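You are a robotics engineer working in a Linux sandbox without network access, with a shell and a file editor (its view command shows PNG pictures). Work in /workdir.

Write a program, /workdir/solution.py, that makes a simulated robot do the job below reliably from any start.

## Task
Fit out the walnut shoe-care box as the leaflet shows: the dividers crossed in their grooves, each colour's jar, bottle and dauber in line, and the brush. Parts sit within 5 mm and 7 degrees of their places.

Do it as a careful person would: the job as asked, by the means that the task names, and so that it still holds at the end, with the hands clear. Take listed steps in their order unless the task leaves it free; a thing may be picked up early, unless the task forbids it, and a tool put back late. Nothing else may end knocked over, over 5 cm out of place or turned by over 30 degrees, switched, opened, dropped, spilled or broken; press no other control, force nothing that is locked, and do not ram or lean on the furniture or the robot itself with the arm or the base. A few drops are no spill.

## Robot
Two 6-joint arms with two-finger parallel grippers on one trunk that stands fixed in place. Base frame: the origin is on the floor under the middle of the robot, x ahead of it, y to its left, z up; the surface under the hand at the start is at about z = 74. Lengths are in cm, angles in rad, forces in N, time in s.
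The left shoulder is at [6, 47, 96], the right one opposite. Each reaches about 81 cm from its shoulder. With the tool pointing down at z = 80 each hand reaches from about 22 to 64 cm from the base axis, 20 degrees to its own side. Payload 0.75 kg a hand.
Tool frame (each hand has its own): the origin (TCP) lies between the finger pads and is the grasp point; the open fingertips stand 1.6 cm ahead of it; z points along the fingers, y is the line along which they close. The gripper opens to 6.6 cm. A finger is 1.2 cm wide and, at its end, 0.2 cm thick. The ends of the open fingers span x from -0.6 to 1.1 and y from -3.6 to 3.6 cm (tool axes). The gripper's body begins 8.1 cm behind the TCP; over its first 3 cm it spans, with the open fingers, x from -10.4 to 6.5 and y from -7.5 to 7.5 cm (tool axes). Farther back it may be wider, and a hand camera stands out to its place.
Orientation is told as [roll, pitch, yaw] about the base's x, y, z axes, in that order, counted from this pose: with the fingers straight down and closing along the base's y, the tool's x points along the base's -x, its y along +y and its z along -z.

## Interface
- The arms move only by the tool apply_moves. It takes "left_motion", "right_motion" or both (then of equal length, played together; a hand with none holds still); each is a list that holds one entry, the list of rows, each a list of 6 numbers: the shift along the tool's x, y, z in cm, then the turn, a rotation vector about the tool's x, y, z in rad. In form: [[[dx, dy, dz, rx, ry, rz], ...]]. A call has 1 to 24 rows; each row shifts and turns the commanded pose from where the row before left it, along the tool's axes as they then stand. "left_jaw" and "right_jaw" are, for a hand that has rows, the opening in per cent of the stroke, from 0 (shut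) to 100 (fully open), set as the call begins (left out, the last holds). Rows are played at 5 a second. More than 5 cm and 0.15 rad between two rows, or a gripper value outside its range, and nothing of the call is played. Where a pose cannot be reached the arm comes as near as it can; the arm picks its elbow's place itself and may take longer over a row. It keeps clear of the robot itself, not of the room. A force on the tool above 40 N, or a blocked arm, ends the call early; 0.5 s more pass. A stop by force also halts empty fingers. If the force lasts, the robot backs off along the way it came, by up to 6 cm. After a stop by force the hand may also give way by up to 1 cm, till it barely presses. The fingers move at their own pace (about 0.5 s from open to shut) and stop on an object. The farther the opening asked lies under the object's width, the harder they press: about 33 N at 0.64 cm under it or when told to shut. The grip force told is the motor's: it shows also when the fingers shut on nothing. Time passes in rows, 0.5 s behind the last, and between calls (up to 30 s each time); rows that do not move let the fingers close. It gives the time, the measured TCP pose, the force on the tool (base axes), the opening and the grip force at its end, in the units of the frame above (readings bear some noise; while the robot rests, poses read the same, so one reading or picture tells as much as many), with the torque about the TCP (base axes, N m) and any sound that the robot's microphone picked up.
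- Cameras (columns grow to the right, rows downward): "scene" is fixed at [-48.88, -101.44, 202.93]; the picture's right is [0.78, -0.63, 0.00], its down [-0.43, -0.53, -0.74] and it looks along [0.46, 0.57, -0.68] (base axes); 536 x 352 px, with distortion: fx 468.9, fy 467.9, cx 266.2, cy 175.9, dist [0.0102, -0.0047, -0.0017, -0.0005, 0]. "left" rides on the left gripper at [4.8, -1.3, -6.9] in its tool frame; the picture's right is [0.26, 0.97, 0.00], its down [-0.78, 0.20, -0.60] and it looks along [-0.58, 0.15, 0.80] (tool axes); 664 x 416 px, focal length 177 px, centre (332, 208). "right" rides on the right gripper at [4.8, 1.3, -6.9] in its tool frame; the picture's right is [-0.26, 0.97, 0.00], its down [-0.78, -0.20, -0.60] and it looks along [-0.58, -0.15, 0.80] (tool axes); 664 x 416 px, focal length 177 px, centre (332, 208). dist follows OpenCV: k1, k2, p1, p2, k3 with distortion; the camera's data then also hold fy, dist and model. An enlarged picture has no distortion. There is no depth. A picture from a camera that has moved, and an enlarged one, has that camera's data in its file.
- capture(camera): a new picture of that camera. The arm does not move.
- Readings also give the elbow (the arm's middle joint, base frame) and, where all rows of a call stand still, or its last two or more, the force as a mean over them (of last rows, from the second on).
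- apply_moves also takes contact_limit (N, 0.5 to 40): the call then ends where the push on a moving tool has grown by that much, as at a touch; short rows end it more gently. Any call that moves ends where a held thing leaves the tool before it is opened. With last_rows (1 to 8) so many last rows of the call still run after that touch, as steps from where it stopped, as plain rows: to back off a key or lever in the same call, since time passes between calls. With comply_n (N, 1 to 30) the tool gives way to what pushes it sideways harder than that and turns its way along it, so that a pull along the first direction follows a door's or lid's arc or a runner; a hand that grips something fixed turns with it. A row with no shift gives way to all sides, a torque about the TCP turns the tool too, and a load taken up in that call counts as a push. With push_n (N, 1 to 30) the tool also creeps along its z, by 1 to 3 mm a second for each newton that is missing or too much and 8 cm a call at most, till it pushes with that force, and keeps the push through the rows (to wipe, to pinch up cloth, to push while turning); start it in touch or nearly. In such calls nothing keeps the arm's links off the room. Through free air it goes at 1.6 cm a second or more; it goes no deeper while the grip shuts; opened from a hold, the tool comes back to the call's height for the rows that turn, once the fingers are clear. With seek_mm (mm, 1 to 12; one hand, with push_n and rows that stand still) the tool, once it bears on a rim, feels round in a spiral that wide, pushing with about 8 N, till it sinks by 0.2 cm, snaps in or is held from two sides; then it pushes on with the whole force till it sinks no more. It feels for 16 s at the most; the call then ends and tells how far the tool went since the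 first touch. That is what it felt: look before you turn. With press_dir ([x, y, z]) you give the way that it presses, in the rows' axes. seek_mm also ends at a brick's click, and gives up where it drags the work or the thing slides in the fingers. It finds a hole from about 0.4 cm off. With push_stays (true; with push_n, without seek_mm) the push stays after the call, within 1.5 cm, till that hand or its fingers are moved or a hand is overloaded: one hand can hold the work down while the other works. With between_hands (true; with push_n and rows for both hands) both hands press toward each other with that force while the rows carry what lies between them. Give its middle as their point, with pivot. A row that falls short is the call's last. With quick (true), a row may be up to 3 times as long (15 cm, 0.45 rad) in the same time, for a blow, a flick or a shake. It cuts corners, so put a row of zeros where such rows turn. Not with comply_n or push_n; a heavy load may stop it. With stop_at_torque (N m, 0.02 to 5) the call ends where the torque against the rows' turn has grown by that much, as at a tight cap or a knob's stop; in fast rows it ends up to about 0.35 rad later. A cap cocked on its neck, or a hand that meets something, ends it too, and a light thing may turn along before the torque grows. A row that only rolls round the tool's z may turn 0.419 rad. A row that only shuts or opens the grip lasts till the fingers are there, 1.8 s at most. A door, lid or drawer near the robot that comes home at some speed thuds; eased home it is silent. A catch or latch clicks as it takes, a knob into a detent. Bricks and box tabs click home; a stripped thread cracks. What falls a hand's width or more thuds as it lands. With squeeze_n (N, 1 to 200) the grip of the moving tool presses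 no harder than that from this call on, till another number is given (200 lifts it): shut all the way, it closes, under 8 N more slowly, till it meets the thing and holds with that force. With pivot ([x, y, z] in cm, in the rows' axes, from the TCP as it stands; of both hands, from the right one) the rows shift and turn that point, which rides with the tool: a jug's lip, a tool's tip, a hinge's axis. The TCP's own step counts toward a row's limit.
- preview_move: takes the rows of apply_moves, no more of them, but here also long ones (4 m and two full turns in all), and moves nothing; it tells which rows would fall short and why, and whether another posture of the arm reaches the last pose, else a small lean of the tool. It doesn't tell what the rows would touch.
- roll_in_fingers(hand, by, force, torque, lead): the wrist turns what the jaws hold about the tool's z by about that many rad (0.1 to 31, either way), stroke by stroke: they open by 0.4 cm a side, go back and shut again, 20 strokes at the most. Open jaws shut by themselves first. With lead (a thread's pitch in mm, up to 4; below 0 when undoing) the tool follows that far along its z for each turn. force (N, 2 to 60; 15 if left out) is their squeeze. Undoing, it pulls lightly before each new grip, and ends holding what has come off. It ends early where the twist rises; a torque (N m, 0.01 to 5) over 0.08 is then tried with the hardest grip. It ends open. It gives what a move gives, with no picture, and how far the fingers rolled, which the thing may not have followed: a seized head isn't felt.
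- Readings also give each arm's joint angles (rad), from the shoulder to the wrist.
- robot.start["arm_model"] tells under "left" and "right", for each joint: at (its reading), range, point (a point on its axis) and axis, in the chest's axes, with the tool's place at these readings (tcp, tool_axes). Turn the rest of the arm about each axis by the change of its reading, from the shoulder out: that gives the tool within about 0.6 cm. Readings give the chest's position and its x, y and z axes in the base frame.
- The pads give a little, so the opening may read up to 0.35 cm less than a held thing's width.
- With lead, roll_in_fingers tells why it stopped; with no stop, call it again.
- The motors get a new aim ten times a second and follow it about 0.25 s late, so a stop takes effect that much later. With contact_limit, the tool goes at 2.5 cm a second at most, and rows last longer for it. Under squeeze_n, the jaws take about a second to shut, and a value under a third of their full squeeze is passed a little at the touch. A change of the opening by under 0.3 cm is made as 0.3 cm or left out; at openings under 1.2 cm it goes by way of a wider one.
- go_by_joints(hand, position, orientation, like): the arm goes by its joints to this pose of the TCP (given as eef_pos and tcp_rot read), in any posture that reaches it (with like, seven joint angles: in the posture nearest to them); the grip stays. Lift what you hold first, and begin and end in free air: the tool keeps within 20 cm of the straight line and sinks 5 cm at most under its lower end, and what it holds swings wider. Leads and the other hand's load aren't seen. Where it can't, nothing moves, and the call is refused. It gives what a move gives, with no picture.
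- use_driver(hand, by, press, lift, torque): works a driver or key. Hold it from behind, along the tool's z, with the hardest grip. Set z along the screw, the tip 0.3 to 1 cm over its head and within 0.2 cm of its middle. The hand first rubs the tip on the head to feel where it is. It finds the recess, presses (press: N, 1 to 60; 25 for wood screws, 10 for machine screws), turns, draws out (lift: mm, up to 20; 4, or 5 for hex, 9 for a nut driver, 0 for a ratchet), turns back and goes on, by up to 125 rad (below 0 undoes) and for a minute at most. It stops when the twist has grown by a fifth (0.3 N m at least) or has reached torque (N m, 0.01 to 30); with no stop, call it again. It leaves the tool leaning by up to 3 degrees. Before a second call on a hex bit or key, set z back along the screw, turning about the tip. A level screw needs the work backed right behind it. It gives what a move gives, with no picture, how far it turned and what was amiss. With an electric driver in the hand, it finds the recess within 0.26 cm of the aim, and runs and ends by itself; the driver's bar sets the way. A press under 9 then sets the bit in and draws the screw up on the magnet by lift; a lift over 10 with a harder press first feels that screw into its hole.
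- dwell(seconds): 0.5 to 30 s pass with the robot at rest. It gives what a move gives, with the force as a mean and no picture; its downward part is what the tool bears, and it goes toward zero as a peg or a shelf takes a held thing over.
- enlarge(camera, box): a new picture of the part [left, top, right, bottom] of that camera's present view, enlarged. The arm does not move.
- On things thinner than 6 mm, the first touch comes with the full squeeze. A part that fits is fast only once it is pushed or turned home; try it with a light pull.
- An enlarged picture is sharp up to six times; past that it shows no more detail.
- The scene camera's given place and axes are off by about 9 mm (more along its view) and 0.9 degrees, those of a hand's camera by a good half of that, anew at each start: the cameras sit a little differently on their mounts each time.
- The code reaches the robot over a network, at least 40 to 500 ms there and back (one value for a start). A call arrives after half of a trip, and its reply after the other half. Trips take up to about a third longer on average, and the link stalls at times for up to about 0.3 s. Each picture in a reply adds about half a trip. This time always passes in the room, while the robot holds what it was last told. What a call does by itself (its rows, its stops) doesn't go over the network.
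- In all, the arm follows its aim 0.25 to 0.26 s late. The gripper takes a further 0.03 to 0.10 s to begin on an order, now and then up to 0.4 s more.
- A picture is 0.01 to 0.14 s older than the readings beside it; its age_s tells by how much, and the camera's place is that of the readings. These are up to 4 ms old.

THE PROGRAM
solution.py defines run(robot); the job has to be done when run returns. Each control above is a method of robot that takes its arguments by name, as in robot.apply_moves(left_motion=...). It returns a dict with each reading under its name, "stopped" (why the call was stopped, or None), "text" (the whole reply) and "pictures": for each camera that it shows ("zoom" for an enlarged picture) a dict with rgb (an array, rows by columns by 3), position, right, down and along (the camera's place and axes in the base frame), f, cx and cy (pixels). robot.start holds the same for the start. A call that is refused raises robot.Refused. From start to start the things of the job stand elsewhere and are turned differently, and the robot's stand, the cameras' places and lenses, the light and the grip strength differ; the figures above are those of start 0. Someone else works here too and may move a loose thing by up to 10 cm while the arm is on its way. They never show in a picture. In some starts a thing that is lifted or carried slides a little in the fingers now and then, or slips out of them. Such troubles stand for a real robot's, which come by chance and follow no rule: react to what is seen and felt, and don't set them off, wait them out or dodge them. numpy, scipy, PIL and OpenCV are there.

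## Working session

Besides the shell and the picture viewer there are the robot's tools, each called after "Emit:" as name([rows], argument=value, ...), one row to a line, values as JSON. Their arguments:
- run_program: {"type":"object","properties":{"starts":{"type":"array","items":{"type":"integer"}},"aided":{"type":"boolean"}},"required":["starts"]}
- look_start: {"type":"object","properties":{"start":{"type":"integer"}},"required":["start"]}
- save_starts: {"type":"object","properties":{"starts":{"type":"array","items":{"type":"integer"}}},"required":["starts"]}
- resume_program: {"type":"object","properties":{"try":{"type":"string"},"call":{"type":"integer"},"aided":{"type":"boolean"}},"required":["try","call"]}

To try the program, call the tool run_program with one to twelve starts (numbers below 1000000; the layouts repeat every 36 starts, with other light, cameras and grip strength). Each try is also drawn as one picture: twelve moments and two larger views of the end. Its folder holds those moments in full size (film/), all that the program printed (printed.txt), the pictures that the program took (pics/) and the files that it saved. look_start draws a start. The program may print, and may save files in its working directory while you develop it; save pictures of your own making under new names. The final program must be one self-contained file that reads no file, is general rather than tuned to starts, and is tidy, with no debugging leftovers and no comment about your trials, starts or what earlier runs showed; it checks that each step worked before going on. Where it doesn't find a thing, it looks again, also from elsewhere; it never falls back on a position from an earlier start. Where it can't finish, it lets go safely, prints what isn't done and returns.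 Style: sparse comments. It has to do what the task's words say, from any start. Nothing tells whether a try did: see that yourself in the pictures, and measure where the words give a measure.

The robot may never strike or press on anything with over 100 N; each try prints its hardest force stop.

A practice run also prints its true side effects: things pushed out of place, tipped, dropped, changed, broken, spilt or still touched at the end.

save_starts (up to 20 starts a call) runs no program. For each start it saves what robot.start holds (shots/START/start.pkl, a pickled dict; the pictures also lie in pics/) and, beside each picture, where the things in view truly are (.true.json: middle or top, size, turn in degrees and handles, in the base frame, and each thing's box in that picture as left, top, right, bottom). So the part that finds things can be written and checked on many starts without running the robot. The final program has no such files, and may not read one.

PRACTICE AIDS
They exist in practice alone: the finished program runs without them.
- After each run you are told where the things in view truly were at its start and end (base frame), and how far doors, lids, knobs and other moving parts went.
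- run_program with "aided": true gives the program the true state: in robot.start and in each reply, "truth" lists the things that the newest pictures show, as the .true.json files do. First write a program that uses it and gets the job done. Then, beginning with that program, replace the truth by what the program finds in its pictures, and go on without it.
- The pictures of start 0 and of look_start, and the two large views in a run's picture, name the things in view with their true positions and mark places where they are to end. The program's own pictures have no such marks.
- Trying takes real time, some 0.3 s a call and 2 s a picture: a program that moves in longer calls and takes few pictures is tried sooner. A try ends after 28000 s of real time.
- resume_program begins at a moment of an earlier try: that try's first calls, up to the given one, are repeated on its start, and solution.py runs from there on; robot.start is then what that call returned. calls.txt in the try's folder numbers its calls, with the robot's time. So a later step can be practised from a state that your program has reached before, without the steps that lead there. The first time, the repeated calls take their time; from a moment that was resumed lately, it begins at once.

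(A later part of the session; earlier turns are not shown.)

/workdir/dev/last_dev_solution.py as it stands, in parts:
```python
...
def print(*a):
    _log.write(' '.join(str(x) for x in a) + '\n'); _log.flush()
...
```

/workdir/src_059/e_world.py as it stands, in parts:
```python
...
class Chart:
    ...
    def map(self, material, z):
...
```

Emit:
run_program(starts=[3200,3201,3202,3203,3204,3205,3206,3207,3208,3209,3210,3211])

```text
start 3200: the program ran to its end; ended at 1070 s after 521 calls; force stops 0; side effects: none; picture: runs/059_start3200/film.png
truly, at the start (base frame, cm): walnut shoe-care box middle [48.0, -3.1, 76.2], turned -90.0 degrees; long divider middle [34.7, -2.9, 76.5], turned -81.0 degrees; short divider middle [34.0, -21.5, 76.5], turned 0.0 degrees; short divider middle [34.0, -25.7, 76.5], turned 0.0 degrees; short divider middle [34.0, -29.9, 76.5], turned 0.0 degrees; black polish jar middle [68.5, 29.8, 76.6], turned 32.0 degrees; black tint bottle middle [42.6, 25.2, 78.2], turned 11.0 degrees; black dauber middle [58.2, -35.3, 79.8], turned -95.0 degrees; brown polish jar middle [31.9, 18.6, 76.6], turned 169.0 degrees; brown tint bottle middle [63.5, 5.5, 78.2], turned 56.0 degrees; brown dauber middle [49.8, -34.6, 79.8], turned -95.0 degrees; red polish jar middle [60.6, 14.2, 76.6], turned 116.0 degrees; red tint bottle middle [26.8, 29.5, 78.2], turned -174.0 degrees; red dauber middle [45.6, -34.2, 79.8], turned -95.0 degrees; blue polish jar middle [42.5, 16.8, 76.6], turned -64.0 degrees; blue tint bottle middle [52.9, 27.7, 78.2], turned 26.0 degrees
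truly, at the end (base frame, cm): walnut shoe-care box middle [48.0, -3.0, 76.2], turned -90.0 degrees; long divider middle [46.9, -0.2, 76.7], turned -90.0 degrees; short divider middle [46.9, -6.0, 76.7], turned 0.0 degrees; short divider middle [46.9, -0.3, 76.7], turned 180.0 degrees; short divider middle [47.0, 5.6, 76.7], turned 0.0 degrees; black polish jar middle [44.2, 8.4, 77.6], turned -43.0 degrees; black tint bottle middle [49.8, 8.5, 79.2], turned 26.0 degrees; black dauber middle [54.3, 8.5, 80.2], turned -141.0 degrees; brown polish jar middle [44.3, 2.4, 77.6], turned -130.0 degrees; brown tint bottle middle [49.9, 2.5, 79.2], turned -5.0 degrees; brown dauber middle [54.2, 2.7, 80.2], turned 69.0 degrees; red polish jar middle [44.1, -3.0, 77.6], turned 85.0 degrees; red tint bottle middle [50.0, -3.2, 79.2], turned -55.0 degrees; red dauber middle [54.3, -3.2, 80.2], turned 37.0 degrees; blue polish jar middle [44.0, -9.0, 77.6], turned 161.0 degrees; blue tint bottle middle [49.9, -8.9, 79.2], turned 89.0 degrees
Recovering: stopped in row 7 (left hand): the held thing left the tool.
Recovering: the blue bottle isn't where it was.
The box is fitted out.

start 3201: the program ran to its end; ended at 1021 s after 529 calls; force stops 0; side effects: none; picture: runs/059_start3201/film.png
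truly, at the start (base frame, cm): walnut shoe-care box middle [48.9, -3.0, 76.2], turned 89.0 degrees; long divider middle [27.2, 4.0, 76.5], turned -80.0 degrees; short divider middle [28.6, -14.5, 76.5], turned 5.0 degrees; short divider middle [29.0, -18.7, 76.5], turned 5.0 degrees; short divider middle [29.4, -22.9, 76.5], turned 5.0 degrees; black polish jar middle [44.2, 24.7, 76.6], turned 171.0 degrees; black tint bottle middle [35.0, 34.6, 78.2], turned 17.0 degrees; black dauber middle [53.5, -26.1, 79.8], turned -88.0 degrees; brown polish jar middle [27.4, 20.9, 76.6], turned -122.0 degrees; brown tint bottle middle [59.9, 37.1, 78.2], turned -79.0 degrees; brown dauber middle [45.2, -26.4, 79.8], turned -88.0 degrees; red polish jar middle [52.3, 21.1, 76.6], turned 58.0 degrees; red tint bottle middle [25.6, 32.2, 78.2], turned 116.0 degrees; red dauber middle [41.0, -26.5, 79.8], turned -88.0 degrees; blue polish jar middle [35.6, 25.8, 76.6], turned -62.0 degrees; blue tint bottle middle [62.2, 28.4, 78.2], turned -59.0 degrees
truly, at the end (base frame, cm): walnut shoe-care box middle [48.8, -3.1, 76.2], turned 89.0 degrees; long divider middle [49.9, -5.8, 76.7], turned -91.0 degrees; short divider middle [49.8, -5.8, 76.7], turned 179.0 degrees; short divider middle [49.8, -11.6, 76.7], turned -1.0 degrees; short divider middle [50.0, 0.0, 76.7], turned 179.0 degrees; black polish jar middle [52.7, -14.6, 77.6], turned 110.0 degrees; black tint bottle middle [46.9, -14.8, 79.2], turned 124.0 degrees; brown polish jar middle [52.8, -8.9, 77.6], turned 147.0 degrees; brown tint bottle middle [47.1, -8.7, 79.2], turned 175.0 degrees; brown dauber middle [42.6, -8.6, 80.2], turned -75.0 degrees; red polish jar middle [53.0, -3.1, 77.6], turned 117.0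 degrees; red tint bottle middle [47.3, -2.9, 79.2], turned -125.0 degrees; red dauber middle [42.5, -2.7, 80.2], turned -45.0 degrees; blue polish jar middle [53.0, 2.7, 77.6], turned 71.0 degrees; blue tint bottle middle [47.1, 2.9, 79.2], turned -90.0 degrees; blue dauber middle [42.7, 3.0, 80.2], turned -29.0 degrees
Recovering: the brush isn't where it was.
The box is fitted out.

start 3202: the program ran to its end; ended at 1199 s after 520 calls; force stops 0; side effects: none; picture: runs/059_start3202/film.png
truly, at the start (base frame, cm): walnut shoe-care box middle [42.0, -8.3, 76.2], turned -88.0 degrees; long divider middle [28.8, -14.0, 76.5], turned -95.0 degrees; short divider middle [33.1, -30.6, 76.5], turned -22.0 degrees; short divider middle [31.5, -34.5, 76.5], turned -22.0 degrees; short divider middle [29.9, -38.4, 76.5], turned -22.0 degrees; black polish jar middle [58.5, -0.2, 76.6], turned 96.0 degrees; black tint bottle middle [57.8, 28.3, 78.2], turned -37.0 degrees; black dauber middle [56.1, -37.1, 79.8], turned -90.0 degrees; brown polish jar middle [27.5, 19.0, 76.6], turned 51.0 degrees; brown tint bottle middle [42.4, 25.0, 78.2], turned -141.0 degrees; brown dauber middle [47.7, -37.1, 79.8], turned -90.0 degrees; red polish jar middle [50.7, 11.4, 76.6], turned 11.0 degrees; red tint bottle middle [24.8, 34.9, 78.2], turned 117.0 degrees; red dauber middle [43.5, -37.1, 79.8], turned -90.0 degrees; blue polish jar middle [39.8, 15.1, 76.6], turned -53.0 degrees; blue tint bottle middle [62.2, 9.0, 78.2], turned 175.0 degrees
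truly, at the end (base frame, cm): walnut shoe-care box middle [41.9, -8.5, 76.2], turned -88.0 degrees; long divider middle [40.8, -5.7, 76.7], turned 92.0 degrees; short divider middle [41.0, -11.5, 76.7], turned 2.0 degrees; short divider middle [40.7, -5.7, 76.7], turned 2.0 degrees; short divider middle [40.5, 0.1, 76.7], turned -178.0 degrees; black polish jar middle [37.8, 3.0, 77.6], turned 155.0 degrees; black tint bottle middle [43.3, 3.1, 79.2], turned -65.0 degrees; black dauber middle [47.8, 3.1, 80.2], turned -134.0 degrees; brown polish jar middle [37.8, -3.2, 77.6], turned -23.0 degrees; brown tint bottle middle [43.5, -2.8, 79.2], turned 145.0 degrees; brown dauber middle [47.9, -2.5, 80.2], turned -133.0 degrees; red polish jar middle [37.9, -8.7, 77.6], turned -18.0 degrees; red tint bottle middle [43.8, -8.7, 79.2], turned -32.0 degrees; red dauber middle [48.1, -8.4, 80.2], turned -58.0 degrees; blue polish jar middle [38.3, -14.8, 77.6], turned -157.0 degrees; blue tint bottle middle [43.9, -14.5, 79.2], turned 132.0 degrees
Recovering: the box isn't where it was.
The box is fitted out.

start 3203: the program ran to its end; ended at 878 s after 467 calls; force stops 0; side effects: none; picture: runs/059_start3203/film.png
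truly, at the start (base frame, cm): walnut shoe-care box middle [48.5, -8.2, 76.2], turned -90.0 degrees; long divider middle [33.7, -13.9, 76.5], turned -99.0 degrees; short divider middle [37.8, -30.5, 76.5], turned 1.0 degrees; short divider middle [37.9, -34.7, 76.5], turned 1.0 degrees; short divider middle [38.0, -38.9, 76.5], turned 1.0 degrees; black polish jar middle [46.9, 14.9, 76.6], turned -92.0 degrees; black tint bottle middle [28.4, 6.0, 78.2], turned -25.0 degrees; black dauber middle [64.7, -39.2, 79.8], turned -107.0 degrees; brown polish jar middle [38.0, 13.8, 76.6], turned -91.0 degrees; brown tint bottle middle [56.9, 21.5, 78.2], turned 147.0 degrees; brown dauber middle [56.6, -36.8, 79.8], turned -107.0 degrees; red polish jar middle [62.3, 10.9, 76.6], turned -55.0 degrees; red tint bottle middle [32.2, 27.1, 78.2], turned -57.0 degrees; red dauber middle [52.6, -35.6, 79.8], turned -107.0 degrees; blue polish jar middle [43.7, 25.4, 76.6], turned -131.0 degrees; blue tint bottle middle [69.6, 21.0, 78.2], turned -45.0 degrees
truly, at the end (base frame, cm): walnut shoe-care box middle [48.4, -8.2, 76.2], turned -90.0 degrees; long divider middle [47.4, -5.5, 76.7], turned -90.0 degrees; short divider middle [47.3, -11.3, 76.7], turned 0.0 degrees; short divider middle [47.3, -5.5, 76.7], turned 0.0 degrees; short divider middle [47.3, 0.3, 76.7], turned -180.0 degrees; black polish jar middle [44.6, 3.0, 77.6], turned -107.0 degrees; black tint bottle middle [50.3, 3.2, 79.2], turned -54.0 degrees; black dauber middle [54.7, 3.2, 80.2], turned -122.0 degrees; brown polish jar middle [44.6, -2.8, 77.6], turned -152.0 degrees; brown tint bottle middle [50.3, -2.7, 79.2], turned 87.0 degrees; brown dauber middle [54.7, -2.6, 80.2], turned -32.0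 degrees; red polish jar middle [44.5, -8.4, 77.6], turned -87.0 degrees; red tint bottle middle [50.3, -8.4, 79.2], turned 153.0 degrees; red dauber middle [54.6, -8.3, 80.2], turned -46.0 degrees; blue polish jar middle [44.5, -14.4, 77.6], turned 94.0 degrees; blue tint bottle middle [50.2, -14.1, 79.2], turned -164.0 degrees
The box is fitted out.

start 3204: the program ran to its end; ended at 1157 s after 521 calls; force stops 0; side effects: none; picture: runs/059_start3204/film.png
truly, at the start (base frame, cm): walnut shoe-care box middle [43.0, -8.1, 76.2], turned -90.0 degrees; long divider middle [25.8, -10.9, 76.5], turned -94.0 degrees; short divider middle [28.1, -32.3, 76.5], turned -3.0 degrees; short divider middle [27.8, -36.5, 76.5], turned -3.0 degrees; short divider middle [27.6, -40.7, 76.5], turned -3.0 degrees; black polish jar middle [56.8, -21.6, 76.6], turned 23.0 degrees; black tint bottle middle [25.5, 10.1, 78.2], turned 83.0 degrees; black dauber middle [54.5, -39.0, 79.8], turned -81.0 degrees; brown polish jar middle [30.6, 20.2, 76.6], turned 4.0 degrees; brown tint bottle middle [53.9, 16.6, 78.2], turned 4.0 degrees; brown dauber middle [46.2, -40.2, 79.8], turned -81.0 degrees; red polish jar middle [58.2, 5.3, 76.6], turned 99.0 degrees; red tint bottle middle [27.1, 31.8, 78.2], turned -30.0 degrees; red dauber middle [42.1, -40.9, 79.8], turned -81.0 degrees; blue polish jar middle [42.8, 13.6, 76.6], turned 11.0 degrees; blue tint bottle middle [37.3, 22.5, 78.2], turned -10.0 degrees
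truly, at the end (base frame, cm): walnut shoe-care box middle [42.9, -8.2, 76.2], turned -90.0 degrees; long divider middle [41.8, -5.4, 76.7], turned 90.0 degrees; short divider middle [41.8, -11.2, 76.7], turned 0.0 degrees; short divider middle [41.8, -5.4, 76.7], turned -180.0 degrees; short divider middle [41.7, 0.3, 76.7], turned 0.0 degrees; black polish jar middle [38.9, 3.4, 77.6], turned 69.0 degrees; black tint bottle middle [44.6, 3.4, 79.2], turned 53.0 degrees; black dauber middle [49.1, 3.3, 80.2], turned -5.0 degrees; brown polish jar middle [38.9, -2.7, 77.6], turned -86.0 degrees; brown tint bottle middle [44.8, -2.5, 79.2], turned -26.0 degrees; brown dauber middle [49.0, -2.4, 80.2], turned -5.0 degrees; red polish jar middle [38.9, -8.4, 77.6], turned 85.0 degrees; red tint bottle middle [44.7, -8.3, 79.2], turned -179.0 degrees; red dauber middle [49.2, -8.3, 80.2], turned -6.0 degrees; blue polish jar middle [38.9, -14.3, 77.6], turned -108.0 degrees; blue tint bottle middle [44.8, -14.2, 79.2], turned -156.0 degrees
Recovering: the blue bottle isn't where it was.
The box is fitted out.

start 3205: the program ran to its end; ended at 1282 s after 592 calls; force stops 0; side effects: none; picture: runs/059_start3205/film.png
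truly, at the start (base frame, cm): walnut shoe-care box middle [42.5, -3.6, 76.2], turned -82.0 degrees; long divider middle [26.3, -1.4, 76.5], turned -86.0 degrees; short divider middle [31.1, -25.8, 76.5], turned 11.0 degrees; short divider middle [31.9, -29.9, 76.5], turned 11.0 degrees; short divider middle [32.7, -34.0, 76.5], turned 11.0 degrees; black polish jar middle [42.1, 17.6, 76.6], turned -109.0 degrees; black tint bottle middle [31.1, 25.7, 78.2], turned 136.0 degrees; black dauber middle [56.8, -31.3, 79.8], turned -72.0 degrees; brown polish jar middle [26.9, 15.7, 76.6], turned 118.0 degrees; brown tint bottle middle [66.6, 21.1, 78.2], turned 167.0 degrees; brown dauber middle [48.8, -33.9, 79.8], turned -72.0 degrees; red polish jar middle [56.8, 5.2, 76.6], turned -18.0 degrees; red tint bottle middle [25.2, 33.7, 78.2], turned 83.0 degrees; red dauber middle [44.8, -35.2, 79.8], turned -72.0 degrees; blue polish jar middle [51.7, 25.7, 76.6], turned -166.0 degrees; blue tint bottle middle [40.8, 28.8, 78.2], turned 119.0 degrees
truly, at the end (base frame, cm): walnut shoe-care box middle [42.4, -3.7, 76.2], turned -83.0 degrees; long divider middle [41.0, -1.1, 76.7], turned -83.0 degrees; short divider middle [41.8, -6.9, 76.7], turned 7.0 degrees; short divider middle [40.3, 4.6, 76.7], turned -173.0 degrees; short divider middle [41.1, -1.1, 76.7], turned -173.0 degrees; black polish jar middle [37.2, 6.9, 77.6], turned -116.0 degrees; black tint bottle middle [42.8, 7.8, 79.2], turned 147.0 degrees; black dauber middle [47.2, 8.6, 80.2], turned 56.0 degrees; brown polish jar middle [37.7, 1.3, 77.6], turned 95.0 degrees; brown tint bottle middle [43.8, 2.1, 79.2], turned 174.0 degrees; brown dauber middle [47.9, 2.8, 80.2], turned 55.0 degrees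; red polish jar middle [38.6, -4.6, 77.6], turned 5.0 degrees; red tint bottle middle [44.3, -3.8, 79.2], turned -60.0 degrees; red dauber middle [48.6, -3.1, 80.2], turned 9.0 degrees; blue polish jar middle [39.4, -10.3, 77.6], turned 65.0 degrees; blue tint bottle middle [45.1, -9.6, 79.2], turned -39.0 degrees
Recovering: stopped in row 6 (right hand): the held thing left the tool.
Recovering: the fingers missed the short divider.
Recovering: a pose is out of reach.
The box is fitted out.

start 3206: the program ran to its end; ended at 1044 s after 497 calls; force stops 0; side effects: none; picture: runs/059_start3206/film.png
truly, at the start (base frame, cm): walnut shoe-care box middle [43.7, -3.3, 76.2], turned -90.0 degrees; long divider middle [27.1, -9.9, 76.5], turned -77.0 degrees; short divider middle [29.0, -26.2, 76.5], turned 11.0 degrees; short divider middle [29.8, -30.3, 76.5], turned 11.0 degrees; short divider middle [30.6, -34.4, 76.5], turned 11.0 degrees; black polish jar middle [56.1, 5.8, 76.6], turned 167.0 degrees; black tint bottle middle [27.1, 26.4, 78.2], turned -138.0 degrees; black dauber middle [54.3, -31.9, 79.8], turned -77.0 degrees; brown polish jar middle [27.6, 16.0, 76.6], turned -70.0 degrees; brown tint bottle middle [53.7, 27.0, 78.2], turned -90.0 degrees; brown dauber middle [46.1, -33.9, 79.8], turned -77.0 degrees; red polish jar middle [55.8, 19.1, 76.6], turned -69.0 degrees; red tint bottle middle [28.3, 37.6, 78.2], turned -85.0 degrees; red dauber middle [42.0, -34.8, 79.8], turned -77.0 degrees; blue polish jar middle [37.5, 18.1, 76.6], turned -69.0 degrees; blue tint bottle middle [45.0, 26.9, 78.2], turned 148.0 degrees
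truly, at the end (base frame, cm): walnut shoe-care box middle [43.6, -3.3, 76.2], turned -90.0 degrees; long divider middle [42.5, -0.6, 76.7], turned -90.0 degrees; short divider middle [42.5, -6.4, 76.7], turned 0.0 degrees; short divider middle [42.5, -0.5, 76.7], turned -180.0 degrees; short divider middle [42.5, 5.2, 76.7], turned -180.0 degrees; black polish jar middle [39.7, 7.9, 77.6], turned 122.0 degrees; black tint bottle middle [45.3, 8.3, 79.2], turned -113.0 degrees; black dauber middle [49.9, 8.2, 80.2], turned -137.0 degrees; brown polish jar middle [39.6, 2.3, 77.6], turned -24.0 degrees; brown tint bottle middle [45.6, 2.4, 79.2], turned -104.0 degrees; brown dauber middle [49.9, 2.4, 80.2], turned -137.0 degrees; red polish jar middle [39.9, -3.7, 77.6], turned -102.0 degrees; red tint bottle middle [45.3, -3.5, 79.2], turned 5.0 degrees; red dauber middle [49.8, -3.5, 80.2], turned -1.0 degrees; blue polish jar middle [39.8, -9.3, 77.6], turned 52.0 degrees; blue tint bottle middle [45.7, -9.3, 79.2], turned -121.0 degrees
Recovering: stopped in row 7 (right hand): the held thing left the tool.
Recovering: the black bottle isn't where it was.
Recovering: the box isn't where it was.
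The box is fitted out.

start 3207: the program ran to its end; ended at 956 s after 489 calls; force stops 0; side effects: none; picture: runs/059_start3207/film.png
truly, at the start (base frame, cm): walnut shoe-care box middle [51.3, -3.5, 76.2], turned -94.0 degrees; long divider middle [34.4, -1.5, 76.5], turned -74.0 degrees; short divider middle [35.2, -27.1, 76.5], turned -2.0 degrees; short divider middle [35.0, -31.3, 76.5], turned -2.0 degrees; short divider middle [34.8, -35.5, 76.5], turned -2.0 degrees; black polish jar middle [63.9, 27.4, 76.6], turned -67.0 degrees; black tint bottle middle [39.3, 30.8, 78.2], turned 71.0 degrees; black dauber middle [58.1, -32.1, 79.8], turned -87.0 degrees; brown polish jar middle [31.1, 39.5, 76.6], turned 3.0 degrees; brown tint bottle middle [56.0, 25.0, 78.2], turned -87.0 degrees; brown dauber middle [49.7, -32.5, 79.8], turned -87.0 degrees; red polish jar middle [55.8, 17.8, 76.6], turned -90.0 degrees; red tint bottle middle [32.3, 19.4, 78.2], turned -157.0 degrees; red dauber middle [45.5, -32.7, 79.8], turned -87.0 degrees; blue polish jar middle [45.1, 18.1, 76.6], turned -40.0 degrees; blue tint bottle middle [46.9, 26.1, 78.2], turned -84.0 degrees
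truly, at the end (base frame, cm): walnut shoe-care box middle [51.1, -3.5, 76.2], turned -94.0 degrees; long divider middle [50.3, -0.7, 76.7], turned -94.0 degrees; short divider middle [49.9, -6.5, 76.7], turned -4.0 degrees; short divider middle [50.2, -0.7, 76.7], turned -4.0 degrees; short divider middle [50.6, 5.0, 76.7], turned 176.0 degrees; black polish jar middle [48.1, 8.1, 77.6], turned -101.0 degrees; black tint bottle middle [53.6, 7.9, 79.2], turned 127.0 degrees; black dauber middle [58.1, 7.5, 80.2], turned -135.0 degrees; brown polish jar middle [47.6, 2.4, 77.6], turned 89.0 degrees; brown tint bottle middle [53.5, 1.9, 79.2], turned -76.0 degrees; brown dauber middle [57.8, 1.8, 80.2], turned 45.0 degrees; red polish jar middle [47.3, -3.6, 77.6], turned -154.0 degrees; red tint bottle middle [53.0, -3.9, 79.2], turned -25.0 degrees; red dauber middle [57.3, -4.1, 80.2], turned 179.0 degrees; blue polish jar middle [47.0, -9.5, 77.6], turned -149.0 degrees; blue tint bottle middle [52.6, -9.6, 79.2], turned 2.0 degrees
The box is fitted out.

start 3208: the program ran to its end; ended at 898 s after 490 calls; force stops 0; side effects: none; picture: runs/059_start3208/film.png
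truly, at the start (base frame, cm): walnut shoe-care box middle [44.2, -5.4, 76.2], turned -90.0 degrees; long divider middle [26.7, -4.9, 76.5], turned -97.0 degrees; short divider middle [28.0, -23.7, 76.5], turned -3.0 degrees; short divider middle [27.8, -27.9, 76.5], turned -3.0 degrees; short divider middle [27.6, -32.0, 76.5], turned -3.0 degrees; black polish jar middle [56.7, 4.5, 76.6], turned 119.0 degrees; black tint bottle middle [47.4, 23.8, 78.2], turned 92.0 degrees; black dauber middle [53.3, -26.9, 79.8], turned -88.0 degrees; brown polish jar middle [25.6, 18.1, 76.6], turned -12.0 degrees; brown tint bottle middle [47.2, 14.7, 78.2], turned -76.0 degrees; brown dauber middle [44.9, -27.3, 79.8], turned -88.0 degrees; red polish jar middle [55.0, 15.4, 76.6], turned -33.0 degrees; red tint bottle middle [30.2, 30.4, 78.2], turned -2.0 degrees; red dauber middle [40.7, -27.4, 79.8], turned -88.0 degrees; blue polish jar middle [36.6, 16.2, 76.6], turned -62.0 degrees; blue tint bottle middle [56.2, 24.4, 78.2], turned -21.0 degrees
truly, at the end (base frame, cm): walnut shoe-care box middle [44.1, -5.6, 76.2], turned -89.0 degrees; long divider middle [43.0, -2.8, 76.7], turned -89.0 degrees; short divider middle [43.0, -8.7, 76.7], turned 1.0 degrees; short divider middle [43.0, -2.8, 76.7], turned -179.0 degrees; short divider middle [42.9, 3.0, 76.7], turned -179.0 degrees; black polish jar middle [40.0, 5.8, 77.6], turned 60.0 degrees; black tint bottle middle [45.9, 5.9, 79.2], turned 78.0 degrees; black dauber middle [50.2, 6.0, 80.2], turned -131.0 degrees; brown polish jar middle [40.1, 0.1, 77.6], turned 64.0 degrees; brown tint bottle middle [45.9, 0.1, 79.2], turned -60.0 degrees; brown dauber middle [50.3, 0.2, 80.2], turned 49.0 degrees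; red polish jar middle [40.4, -6.0, 77.6], turned -122.0 degrees; red tint bottle middle [46.0, -5.7, 79.2], turned 91.0 degrees; red dauber middle [50.2, -5.6, 80.2], turned -102.0 degrees; blue polish jar middle [40.3, -11.6, 77.6], turned 44.0 degrees; blue tint bottle middle [46.1, -11.6, 79.2], turned 25.0 degrees
The box is fitted out.

start 3209: the program ran to its end; ended at 1070 s after 568 calls; force stops 0; side effects: none; picture: runs/059_start3209/film.png
truly, at the start (base frame, cm): walnut shoe-care box middle [48.3, -8.7, 76.2], turned 96.0 degrees; long divider middle [26.7, -7.3, 76.5], turned -89.0 degrees; short divider middle [29.5, -30.2, 76.5], turned -13.0 degrees; short divider middle [28.5, -34.2, 76.5], turned -13.0 degrees; short divider middle [27.6, -38.3, 76.5], turned -13.0 degrees; black polish jar middle [38.7, 15.4, 76.6], turned -133.0 degrees; black tint bottle middle [39.6, 23.9, 78.2], turned 46.0 degrees; black dauber middle [55.6, -40.0, 79.8], turned -92.0 degrees; brown polish jar middle [34.5, 5.8, 76.6], turned -83.0 degrees; brown tint bottle middle [47.5, 25.9, 78.2], turned -108.0 degrees; brown dauber middle [47.2, -39.8, 79.8], turned -92.0 degrees; red polish jar middle [58.6, 11.7, 76.6], turned -100.0 degrees; red tint bottle middle [56.7, 29.4, 78.2], turned 78.0 degrees; red dauber middle [43.0, -39.7, 79.8], turned -92.0 degrees; blue polish jar middle [58.4, 21.9, 76.6], turned 171.0 degrees; blue tint bottle middle [26.5, 25.6, 78.2], turned 40.0 degrees
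truly, at the end (base frame, cm): walnut shoe-care box middle [48.2, -8.8, 76.2], turned 95.0 degrees; long divider middle [49.5, -11.4, 76.7], turned -85.0 degrees; short divider middle [50.0, -17.1, 76.7], turned 5.0 degrees; short divider middle [49.5, -11.4, 76.7], turned -175.0 degrees; short divider middle [49.0, -5.6, 76.7], turned -175.0 degrees; black polish jar middle [53.1, -19.8, 77.6], turned 127.0 degrees; black tint bottle middle [47.4, -20.3, 79.2], turned -9.0 degrees; black dauber middle [43.2, -20.8, 80.2], turned -72.0 degrees; brown polish jar middle [52.7, -13.7, 77.6], turned -93.0 degrees; brown tint bottle middle [46.9, -14.5, 79.2], turned 122.0 degrees; red polish jar middle [52.0, -8.3, 77.6], turned -171.0 degrees; red tint bottle middle [46.4, -8.8, 79.2], turned -37.0 degrees; blue polish jar middle [51.7, -2.6, 77.6], turned 114.0 degrees; blue tint bottle middle [45.9, -3.1, 79.2], turned -61.0 degrees; blue dauber middle [41.4, -3.3, 80.2], turned -57.0 degrees; buffing brush middle [47.3, 3.1, 77.5], turned 95.0 degrees
Recovering: stopped in row 7 (right hand): the held thing left the tool.
The box is fitted out.

start 3210: the program ran to its end; ended at 1113 s after 574 calls; force stops 0; side effects: none; picture: runs/059_start3210/film.png
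truly, at the start (base frame, cm): walnut shoe-care box middle [52.4, 1.2, 76.2], turned -89.0 degrees; long divider middle [36.6, -0.2, 76.5], turned -105.0 degrees; short divider middle [39.0, -18.4, 76.5], turned -5.0 degrees; short divider middle [38.7, -22.6, 76.5], turned -5.0 degrees; short divider middle [38.3, -26.8, 76.5], turned -5.0 degrees; black polish jar middle [55.9, 23.3, 76.6], turned -120.0 degrees; black tint bottle middle [45.4, 34.1, 78.2], turned -127.0 degrees; black dauber middle [63.0, -28.8, 79.8], turned -100.0 degrees; brown polish jar middle [35.2, 25.6, 76.6], turned -97.0 degrees; brown tint bottle middle [67.1, 11.8, 78.2], turned -172.0 degrees; brown dauber middle [54.8, -27.3, 79.8], turned -100.0 degrees; red polish jar middle [65.1, 34.8, 76.6], turned 49.0 degrees; red tint bottle middle [64.0, 22.9, 78.2], turned -175.0 degrees; red dauber middle [50.6, -26.6, 79.8], turned -100.0 degrees; blue polish jar middle [47.3, 23.3, 76.6], turned -53.0 degrees; blue tint bottle middle [67.6, -7.9, 78.2], turned -101.0 degrees
truly, at the end (base frame, cm): walnut shoe-care box middle [51.7, 0.8, 76.2], turned -88.0 degrees; long divider middle [50.5, 3.5, 76.7], turned -87.0 degrees; short divider middle [50.7, -2.4, 76.7], turned -177.0 degrees; short divider middle [50.5, 3.5, 76.7], turned 2.0 degrees; short divider middle [50.2, 9.3, 76.7], turned -178.0 degrees; black polish jar middle [47.4, 11.9, 77.6], turned -132.0 degrees; black tint bottle middle [53.0, 12.3, 79.2], turned -109.0 degrees; black dauber middle [57.4, 12.5, 80.2], turned 173.0 degrees; brown polish jar middle [47.5, 6.1, 77.6], turned -34.0 degrees; brown tint bottle middle [53.4, 6.4, 79.2], turned 145.0 degrees; brown dauber middle [57.7, 6.7, 80.2], turned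 -52.0 degrees; red polish jar middle [47.7, 0.4, 77.6], turned 22.0 degrees; red tint bottle middle [53.7, 0.6, 79.2], turned -172.0 degrees; red dauber middle [58.0, 0.8, 80.2], turned 8.0 degrees; blue polish jar middle [48.1, -5.4, 77.6], turned 25.0 degrees; blue tint bottle middle [53.8, -5.1, 79.2], turned -54.0 degrees
Recovering: the box isn't where it was.
Recovering: the brown bottle isn't where it was.
The box is fitted out.

start 3211: the program ran to its end; ended at 958 s after 451 calls; force stops 0; side effects: none; picture: runs/059_start3211/film.png
truly, at the start (base frame, cm): walnut shoe-care box middle [49.5, -2.4, 76.2], turned -87.0 degrees; long divider middle [33.4, -6.3, 76.5], turned -102.0 degrees; short divider middle [38.9, -23.7, 76.5], turned -21.0 degrees; short divider middle [37.4, -27.7, 76.5], turned -21.0 degrees; short divider middle [35.9, -31.6, 76.5], turned -21.0 degrees; black polish jar middle [52.4, 20.3, 76.6], turned -84.0 degrees; black tint bottle middle [41.1, 30.1, 78.2], turned 111.0 degrees; black dauber middle [61.1, -35.0, 79.8], turned -88.0 degrees; brown polish jar middle [30.8, 13.5, 76.6], turned -79.0 degrees; brown tint bottle middle [51.5, 30.2, 78.2], turned 159.0 degrees; brown dauber middle [52.7, -35.3, 79.8], turned -88.0 degrees; red polish jar middle [62.9, -5.3, 76.6], turned 168.0 degrees; red tint bottle middle [62.6, 20.5, 78.2], turned 61.0 degrees; red dauber middle [48.5, -35.5, 79.8], turned -88.0 degrees; blue polish jar middle [44.8, 18.3, 76.6], turned -48.0 degrees; blue tint bottle middle [32.1, 25.1, 78.2], turned 96.0 degrees
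truly, at the end (base frame, cm): walnut shoe-care box middle [49.4, -2.3, 76.2], turned -87.0 degrees; long divider middle [48.2, 0.3, 76.7], turned -87.0 degrees; short divider middle [48.5, -5.4, 76.7], turned 3.0 degrees; short divider middle [48.1, 0.4, 76.7], turned 3.0 degrees; short divider middle [47.9, 6.2, 76.7], turned 3.0 degrees; black polish jar middle [44.9, 8.7, 77.6], turned -96.0 degrees; black tint bottle middle [50.6, 9.3, 79.2], turned 53.0 degrees; black dauber middle [55.1, 9.4, 80.2], turned -145.0 degrees; brown polish jar middle [45.3, 2.9, 77.6], turned -121.0 degrees; brown tint bottle middle [51.0, 3.3, 79.2], turned 101.0 degrees; brown dauber middle [55.4, 3.7, 80.2], turned 35.0 degrees; red polish jar middle [45.5, -2.7, 77.6], turned -115.0 degrees; red tint bottle middle [51.2, -2.5, 79.2], turned 19.0 degrees; red dauber middle [55.6, -2.2, 80.2], turned 51.0 degrees; blue polish jar middle [45.9, -8.7, 77.6], turned 180.0 degrees; blue tint bottle middle [51.5, -8.3, 79.2], turned -52.0 degrees
The box is fitted out.
```

```bash
cd /workdir && cat dev/endcheck.py && cat dev/lastpics.py
```

```text
"""Reads lines: start | box x y yaw | long x y z yaw | 3 shorts x y z yaw | then x y z of jar,bottle,dauber per colour (blue: no dauber)."""
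import sys,numpy as np
names=[c+' '+k for c in ('black','brown','red','blue') for k in ('jar','bottle','dauber')][:11]
seats=[(x,y,z) for y in (11.45,5.65,-0.15,-5.95) for x,z in ((-4,77.65),(1.8,79.2),(6.2,80.2))][:11]
for line in sys.stdin:
    if not line.strip(): continue
    v=[float(x) for x in line.replace('|',' ').replace(',',' ').split()]
    s,(bx,by,yaw),v=int(v[0]),v[1:4],v[4:]
    a=np.radians(yaw+90); R=np.array([[np.cos(a),np.sin(a)],[-np.sin(a),np.cos(a)]])
    loc=lambda p:np.r_[R@(np.array(p[:2])-(bx,by)),p[2]]
    out=[(np.linalg.norm(loc(v[:3])-(-1.1,2.75,76.7)),'long')]; ang=[abs((v[3]-yaw+90)%180-90)]
    used=set()
    for i in range(3):
        p=v[4+4*i:8+4*i]; e=[np.linalg.norm(loc(p)-(-1.1,y,76.7)) for y in (8.55,2.75,-3.05)]
        used.add(int(np.argmin(e))); out.append((min(e),'short')); ang.append(abs((p[3]-yaw)%180-90))
    for i,(n,S) in enumerate(zip(names,seats)): out.append((np.linalg.norm(loc(v[16+3*i:19+3*i])-S),n))
    print(s,len(v)==49,len(used)==3,[(round(float(e),2),n) for e,n in sorted(out)[-3:]],'divider turn',max(ang))
import sys,cv2,numpy as np,glob
ims=[]
for d in sorted(glob.glob('/workdir/runs/'+sys.argv[1])):
    f=sorted(glob.glob(d+'/pics/*.png'))[-int(sys.argv[2])]
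    im=cv2.imread(f)[0:290,110:554]
    im=np.clip(255*(im/255.)**.75,0,255).astype(np.uint8)
    cv2.putText(im,d[-4:]+' '+f.split('/')[-1][:-4],(5,20),0,.6,(0,255,255),2); ims.append(im)
ims+=[ims[0]*0]*(-len(ims)%4)
cv2.imwrite('/workdir/view/a.png',np.vstack([np.hstack(ims[i:i+4]) for i in range(0,len(ims),4)]))
```

```bash
cd /workdir && python3 dev/endcheck.py <<'E'
3200|48.0 -3.0 -90|46.9 -0.2 76.7 -90|46.9 -6.0 76.7 0 46.9 -0.3 76.7 180 47.0 5.6 76.7 0|44.2 8.4 77.6 49.8 8.5 79.2 54.3 8.5 80.2|44.3 2.4 77.6 49.9 2.5 79.2 54.2 2.7 80.2|44.1 -3.0 77.6 50.0 -3.2 79.2 54.3 -3.2 80.2|44.0 -9.0 77.6 49.9 -8.9 79.2
3202|41.9 -8.5 -88|40.8 -5.7 76.7 92|41.0 -11.5 76.7 2 40.7 -5.7 76.7 2 40.5 0.1 76.7 -178|37.8 3.0 77.6 43.3 3.1 79.2 47.8 3.1 80.2|37.8 -3.2 77.6 43.5 -2.8 79.2 47.9 -2.5 80.2|37.9 -8.7 77.6 43.8 -8.7 79.2 48.1 -8.4 80.2|38.3 -14.8 77.6 43.9 -14.5 79.2
3203|48.4 -8.2 -90|47.4 -5.5 76.7 -90|47.3 -11.3 76.7 0 47.3 -5.5 76.7 0 47.3 0.3 76.7 -180|44.6 3.0 77.6 50.3 3.2 79.2 54.7 3.2 80.2|44.6 -2.8 77.6 50.3 -2.7 79.2 54.7 -2.6 80.2|44.5 -8.4 77.6 50.3 -8.4 79.2 54.6 -8.3 80.2|44.5 -14.4 77.6 50.2 -14.1 79.2
3204|42.9 -8.2 -90|41.8 -5.4 76.7 90|41.8 -11.2 76.7 0 41.8 -5.4 76.7 -180 41.7 0.3 76.7 0|38.9 3.4 77.6 44.6 3.4 79.2 49.1 3.3 80.2|38.9 -2.7 77.6 44.8 -2.5 79.2 49.0 -2.4 80.2|38.9 -8.4 77.6 44.7 -8.3 79.2 49.2 -8.3 80.2|38.9 -14.3 77.6 44.8 -14.2 79.2
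3205|42.4 -3.7 -83|41.0 -1.1 76.7 -83|41.8 -6.9 76.7 7 40.3 4.6 76.7 -173 41.1 -1.1 76.7 -173|37.2 6.9 77.6 42.8 7.8 79.2 47.2 8.6 80.2|37.7 1.3 77.6 43.8 2.1 79.2 47.9 2.8 80.2|38.6 -4.6 77.6 44.3 -3.8 79.2 48.6 -3.1 80.2|39.4 -10.3 77.6 45.1 -9.6 79.2
3206|43.6 -3.3 -90|42.5 -0.6 76.7 -90|42.5 -6.4 76.7 0 42.5 -0.5 76.7 -180 42.5 5.2 76.7 -180|39.7 7.9 77.6 45.3 8.3 79.2 49.9 8.2 80.2|39.6 2.3 77.6 45.6 2.4 79.2 49.9 2.4 80.2|39.9 -3.7 77.6 45.3 -3.5 79.2 49.8 -3.5 80.2|39.8 -9.3 77.6 45.7 -9.3 79.2
3207|51.1 -3.5 -94|50.3 -0.7 76.7 -94|49.9 -6.5 76.7 -4 50.2 -0.7 76.7 -4 50.6 5.0 76.7 176|48.1 8.1 77.6 53.6 7.9 79.2 58.1 7.5 80.2|47.6 2.4 77.6 53.5 1.9 79.2 57.8 1.8 80.2|47.3 -3.6 77.6 53.0 -3.9 79.2 57.3 -4.1 80.2|47.0 -9.5 77.6 52.6 -9.6 79.2
3208|44.1 -5.6 -89|43.0 -2.8 76.7 -89|43.0 -8.7 76.7 1 43.0 -2.8 76.7 -179 42.9 3.0 76.7 -179|40.0 5.8 77.6 45.9 5.9 79.2 50.2 6.0 80.2|40.1 0.1 77.6 45.9 0.1 79.2 50.3 0.2 80.2|40.4 -6.0 77.6 46.0 -5.7 79.2 50.2 -5.6 80.2|40.3 -11.6 77.6 46.1 -11.6 79.2
3210|51.7 0.8 -88|50.5 3.5 76.7 -87|50.7 -2.4 76.7 -177 50.5 3.5 76.7 2 50.2 9.3 76.7 -178|47.4 11.9 77.6 53.0 12.3 79.2 57.4 12.5 80.2|47.5 6.1 77.6 53.4 6.4 79.2 57.7 6.7 80.2|47.7 0.4 77.6 53.7 0.6 79.2 58.0 0.8 80.2|48.1 -5.4 77.6 53.8 -5.1 79.2
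3211|49.4 -2.3 -87|48.2 0.3 76.7 -87|48.5 -5.4 76.7 3 48.1 0.4 76.7 3 47.9 6.2 76.7 3|44.9 8.7 77.6 50.6 9.3 79.2 55.1 9.4 80.2|45.3 2.9 77.6 51.0 3.3 79.2 55.4 3.7 80.2|45.5 -2.7 77.6 51.2 -2.5 79.2 55.6 -2.2 80.2|45.9 -8.7 77.6 51.5 -8.3 79.2
E
cat > dev/endcheck2.py <<'E'
"""lines: start bx by yaw ; name x y z ; ..."""
import sys,numpy as np
cols=dict(zip(('black','brown','red','blue'),(11.45,5.65,-0.15,-5.95)))
rows=dict(jar=(-4,77.65),bottle=(1.8,79.2),dauber=(6.2,80.2))
for line in sys.stdin:
    if not line.strip(): continue
    head,*items=line.split(';'); s,bx,by,yaw=map(float,head.split())
    a=np.radians(yaw+90); R=np.array([[np.cos(a),np.sin(a)],[-np.sin(a),np.cos(a)]])
    out=[]
    for it in items:
        w=it.split(); p=np.array([float(x) for x in w[-3:]]); l=np.r_[R@(p[:2]-(bx,by)),p[2]]
        if w[0]=='long': S=[(-1.1,2.75,76.7)]
        elif w[0]=='short': S=[(-1.1,y,76.7) for y in (8.55,2.75,-3.05)]
        elif w[0]=='brush': print('  brush local',l.round(2)); continue
        else: S=[(rows[w[1]][0],cols[w[0]],rows[w[1]][1])]
        out.append((round(float(min(np.linalg.norm(l-np.array(x)) for x in S)),2),' '.join(w[:-3])))
    print(int(s),len(out),sorted(out)[-3:])
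E
python3 dev/endcheck2.py <<'E'
3201 48.8 -3.1 89; long 49.9 -5.8 76.7; short 49.8 -5.8 76.7; short 49.8 -11.6 76.7; short 50.0 0.0 76.7; black jar 52.7 -14.6 77.6; black bottle 46.9 -14.8 79.2; brown jar 52.8 -8.9 77.6; brown bottle 47.1 -8.7 79.2; brown dauber 42.6 -8.6 80.2; red jar 53.0 -3.1 77.6; red bottle 47.3 -2.9 79.2; red dauber 42.5 -2.7 80.2; blue jar 53.0 2.7 77.6; blue bottle 47.1 2.9 79.2; blue dauber 42.7 3.0 80.2
3209 48.2 -8.8 95; long 49.5 -11.4 76.7; short 50.0 -17.1 76.7; short 49.5 -11.4 76.7; short 49.0 -5.6 76.7; black jar 53.1 -19.8 77.6; black bottle 47.4 -20.3 79.2; black dauber 43.2 -20.8 80.2; brown jar 52.7 -13.7 77.6; brown bottle 46.9 -14.5 79.2; red jar 52.0 -8.3 77.6; red bottle 46.4 -8.8 79.2; blue jar 51.7 -2.6 77.6; blue bottle 45.9 -3.1 79.2; blue dauber 41.4 -3.3 80.2; brush 47.3 3.1 77.5
E
grep -n "BAY" src/b_shapes.py | head -3
python3 dev/lastpics.py '059_*' 1; cp view/a.png view/b.png; python3 dev/lastpics.py '059_*' 2
```

```text
3200 True True [(0.21, 'red bottle'), (0.21, 'black jar'), (0.39, 'brown jar')] divider turn 0.0
3202 True True [(0.23, 'brown jar'), (0.29, 'blue jar'), (0.36, 'black jar')] divider turn 0.0
3203 True True [(0.27, 'blue jar'), (0.32, 'black jar'), (0.32, 'brown jar')] divider turn 0.0
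3204 True True [(0.16, 'brown jar'), (0.18, 'brown dauber'), (0.18, 'black bottle')] divider turn 0.0
3205 True True [(0.31, 'red jar'), (0.32, 'blue jar'), (0.33, 'black jar')] divider turn 0.0
3206 True True [(0.27, 'black jar'), (0.3, 'blue bottle'), (0.39, 'red jar')] divider turn 0.0
3207 True True [(0.24, 'brown bottle'), (0.31, 'red jar'), (0.46, 'blue jar')] divider turn 0.0
3208 True True [(0.16, 'brown jar'), (0.2, 'black bottle'), (0.35, 'red jar')] divider turn 0.0
3210 True True [(0.23, 'red bottle'), (0.23, 'blue jar'), (0.23, 'black jar')] divider turn 1.0
3211 True True [(0.25, 'black jar'), (0.3, 'brown jar'), (0.31, 'blue jar')] divider turn 0.0
3201 15 [(0.22, 'red jar'), (0.3, 'black bottle'), (0.3, 'red bottle')]
  brush local [ -0.14 -11.93  77.5 ]
3209 14 [(0.18, 'red jar'), (0.19, 'black dauber'), (0.38, 'brown jar')]
132:JAR_ROW, BOTTLE_ROW, HOLE_ROW, BAY = -4.0, 1.8, 6.2, -11.85
```

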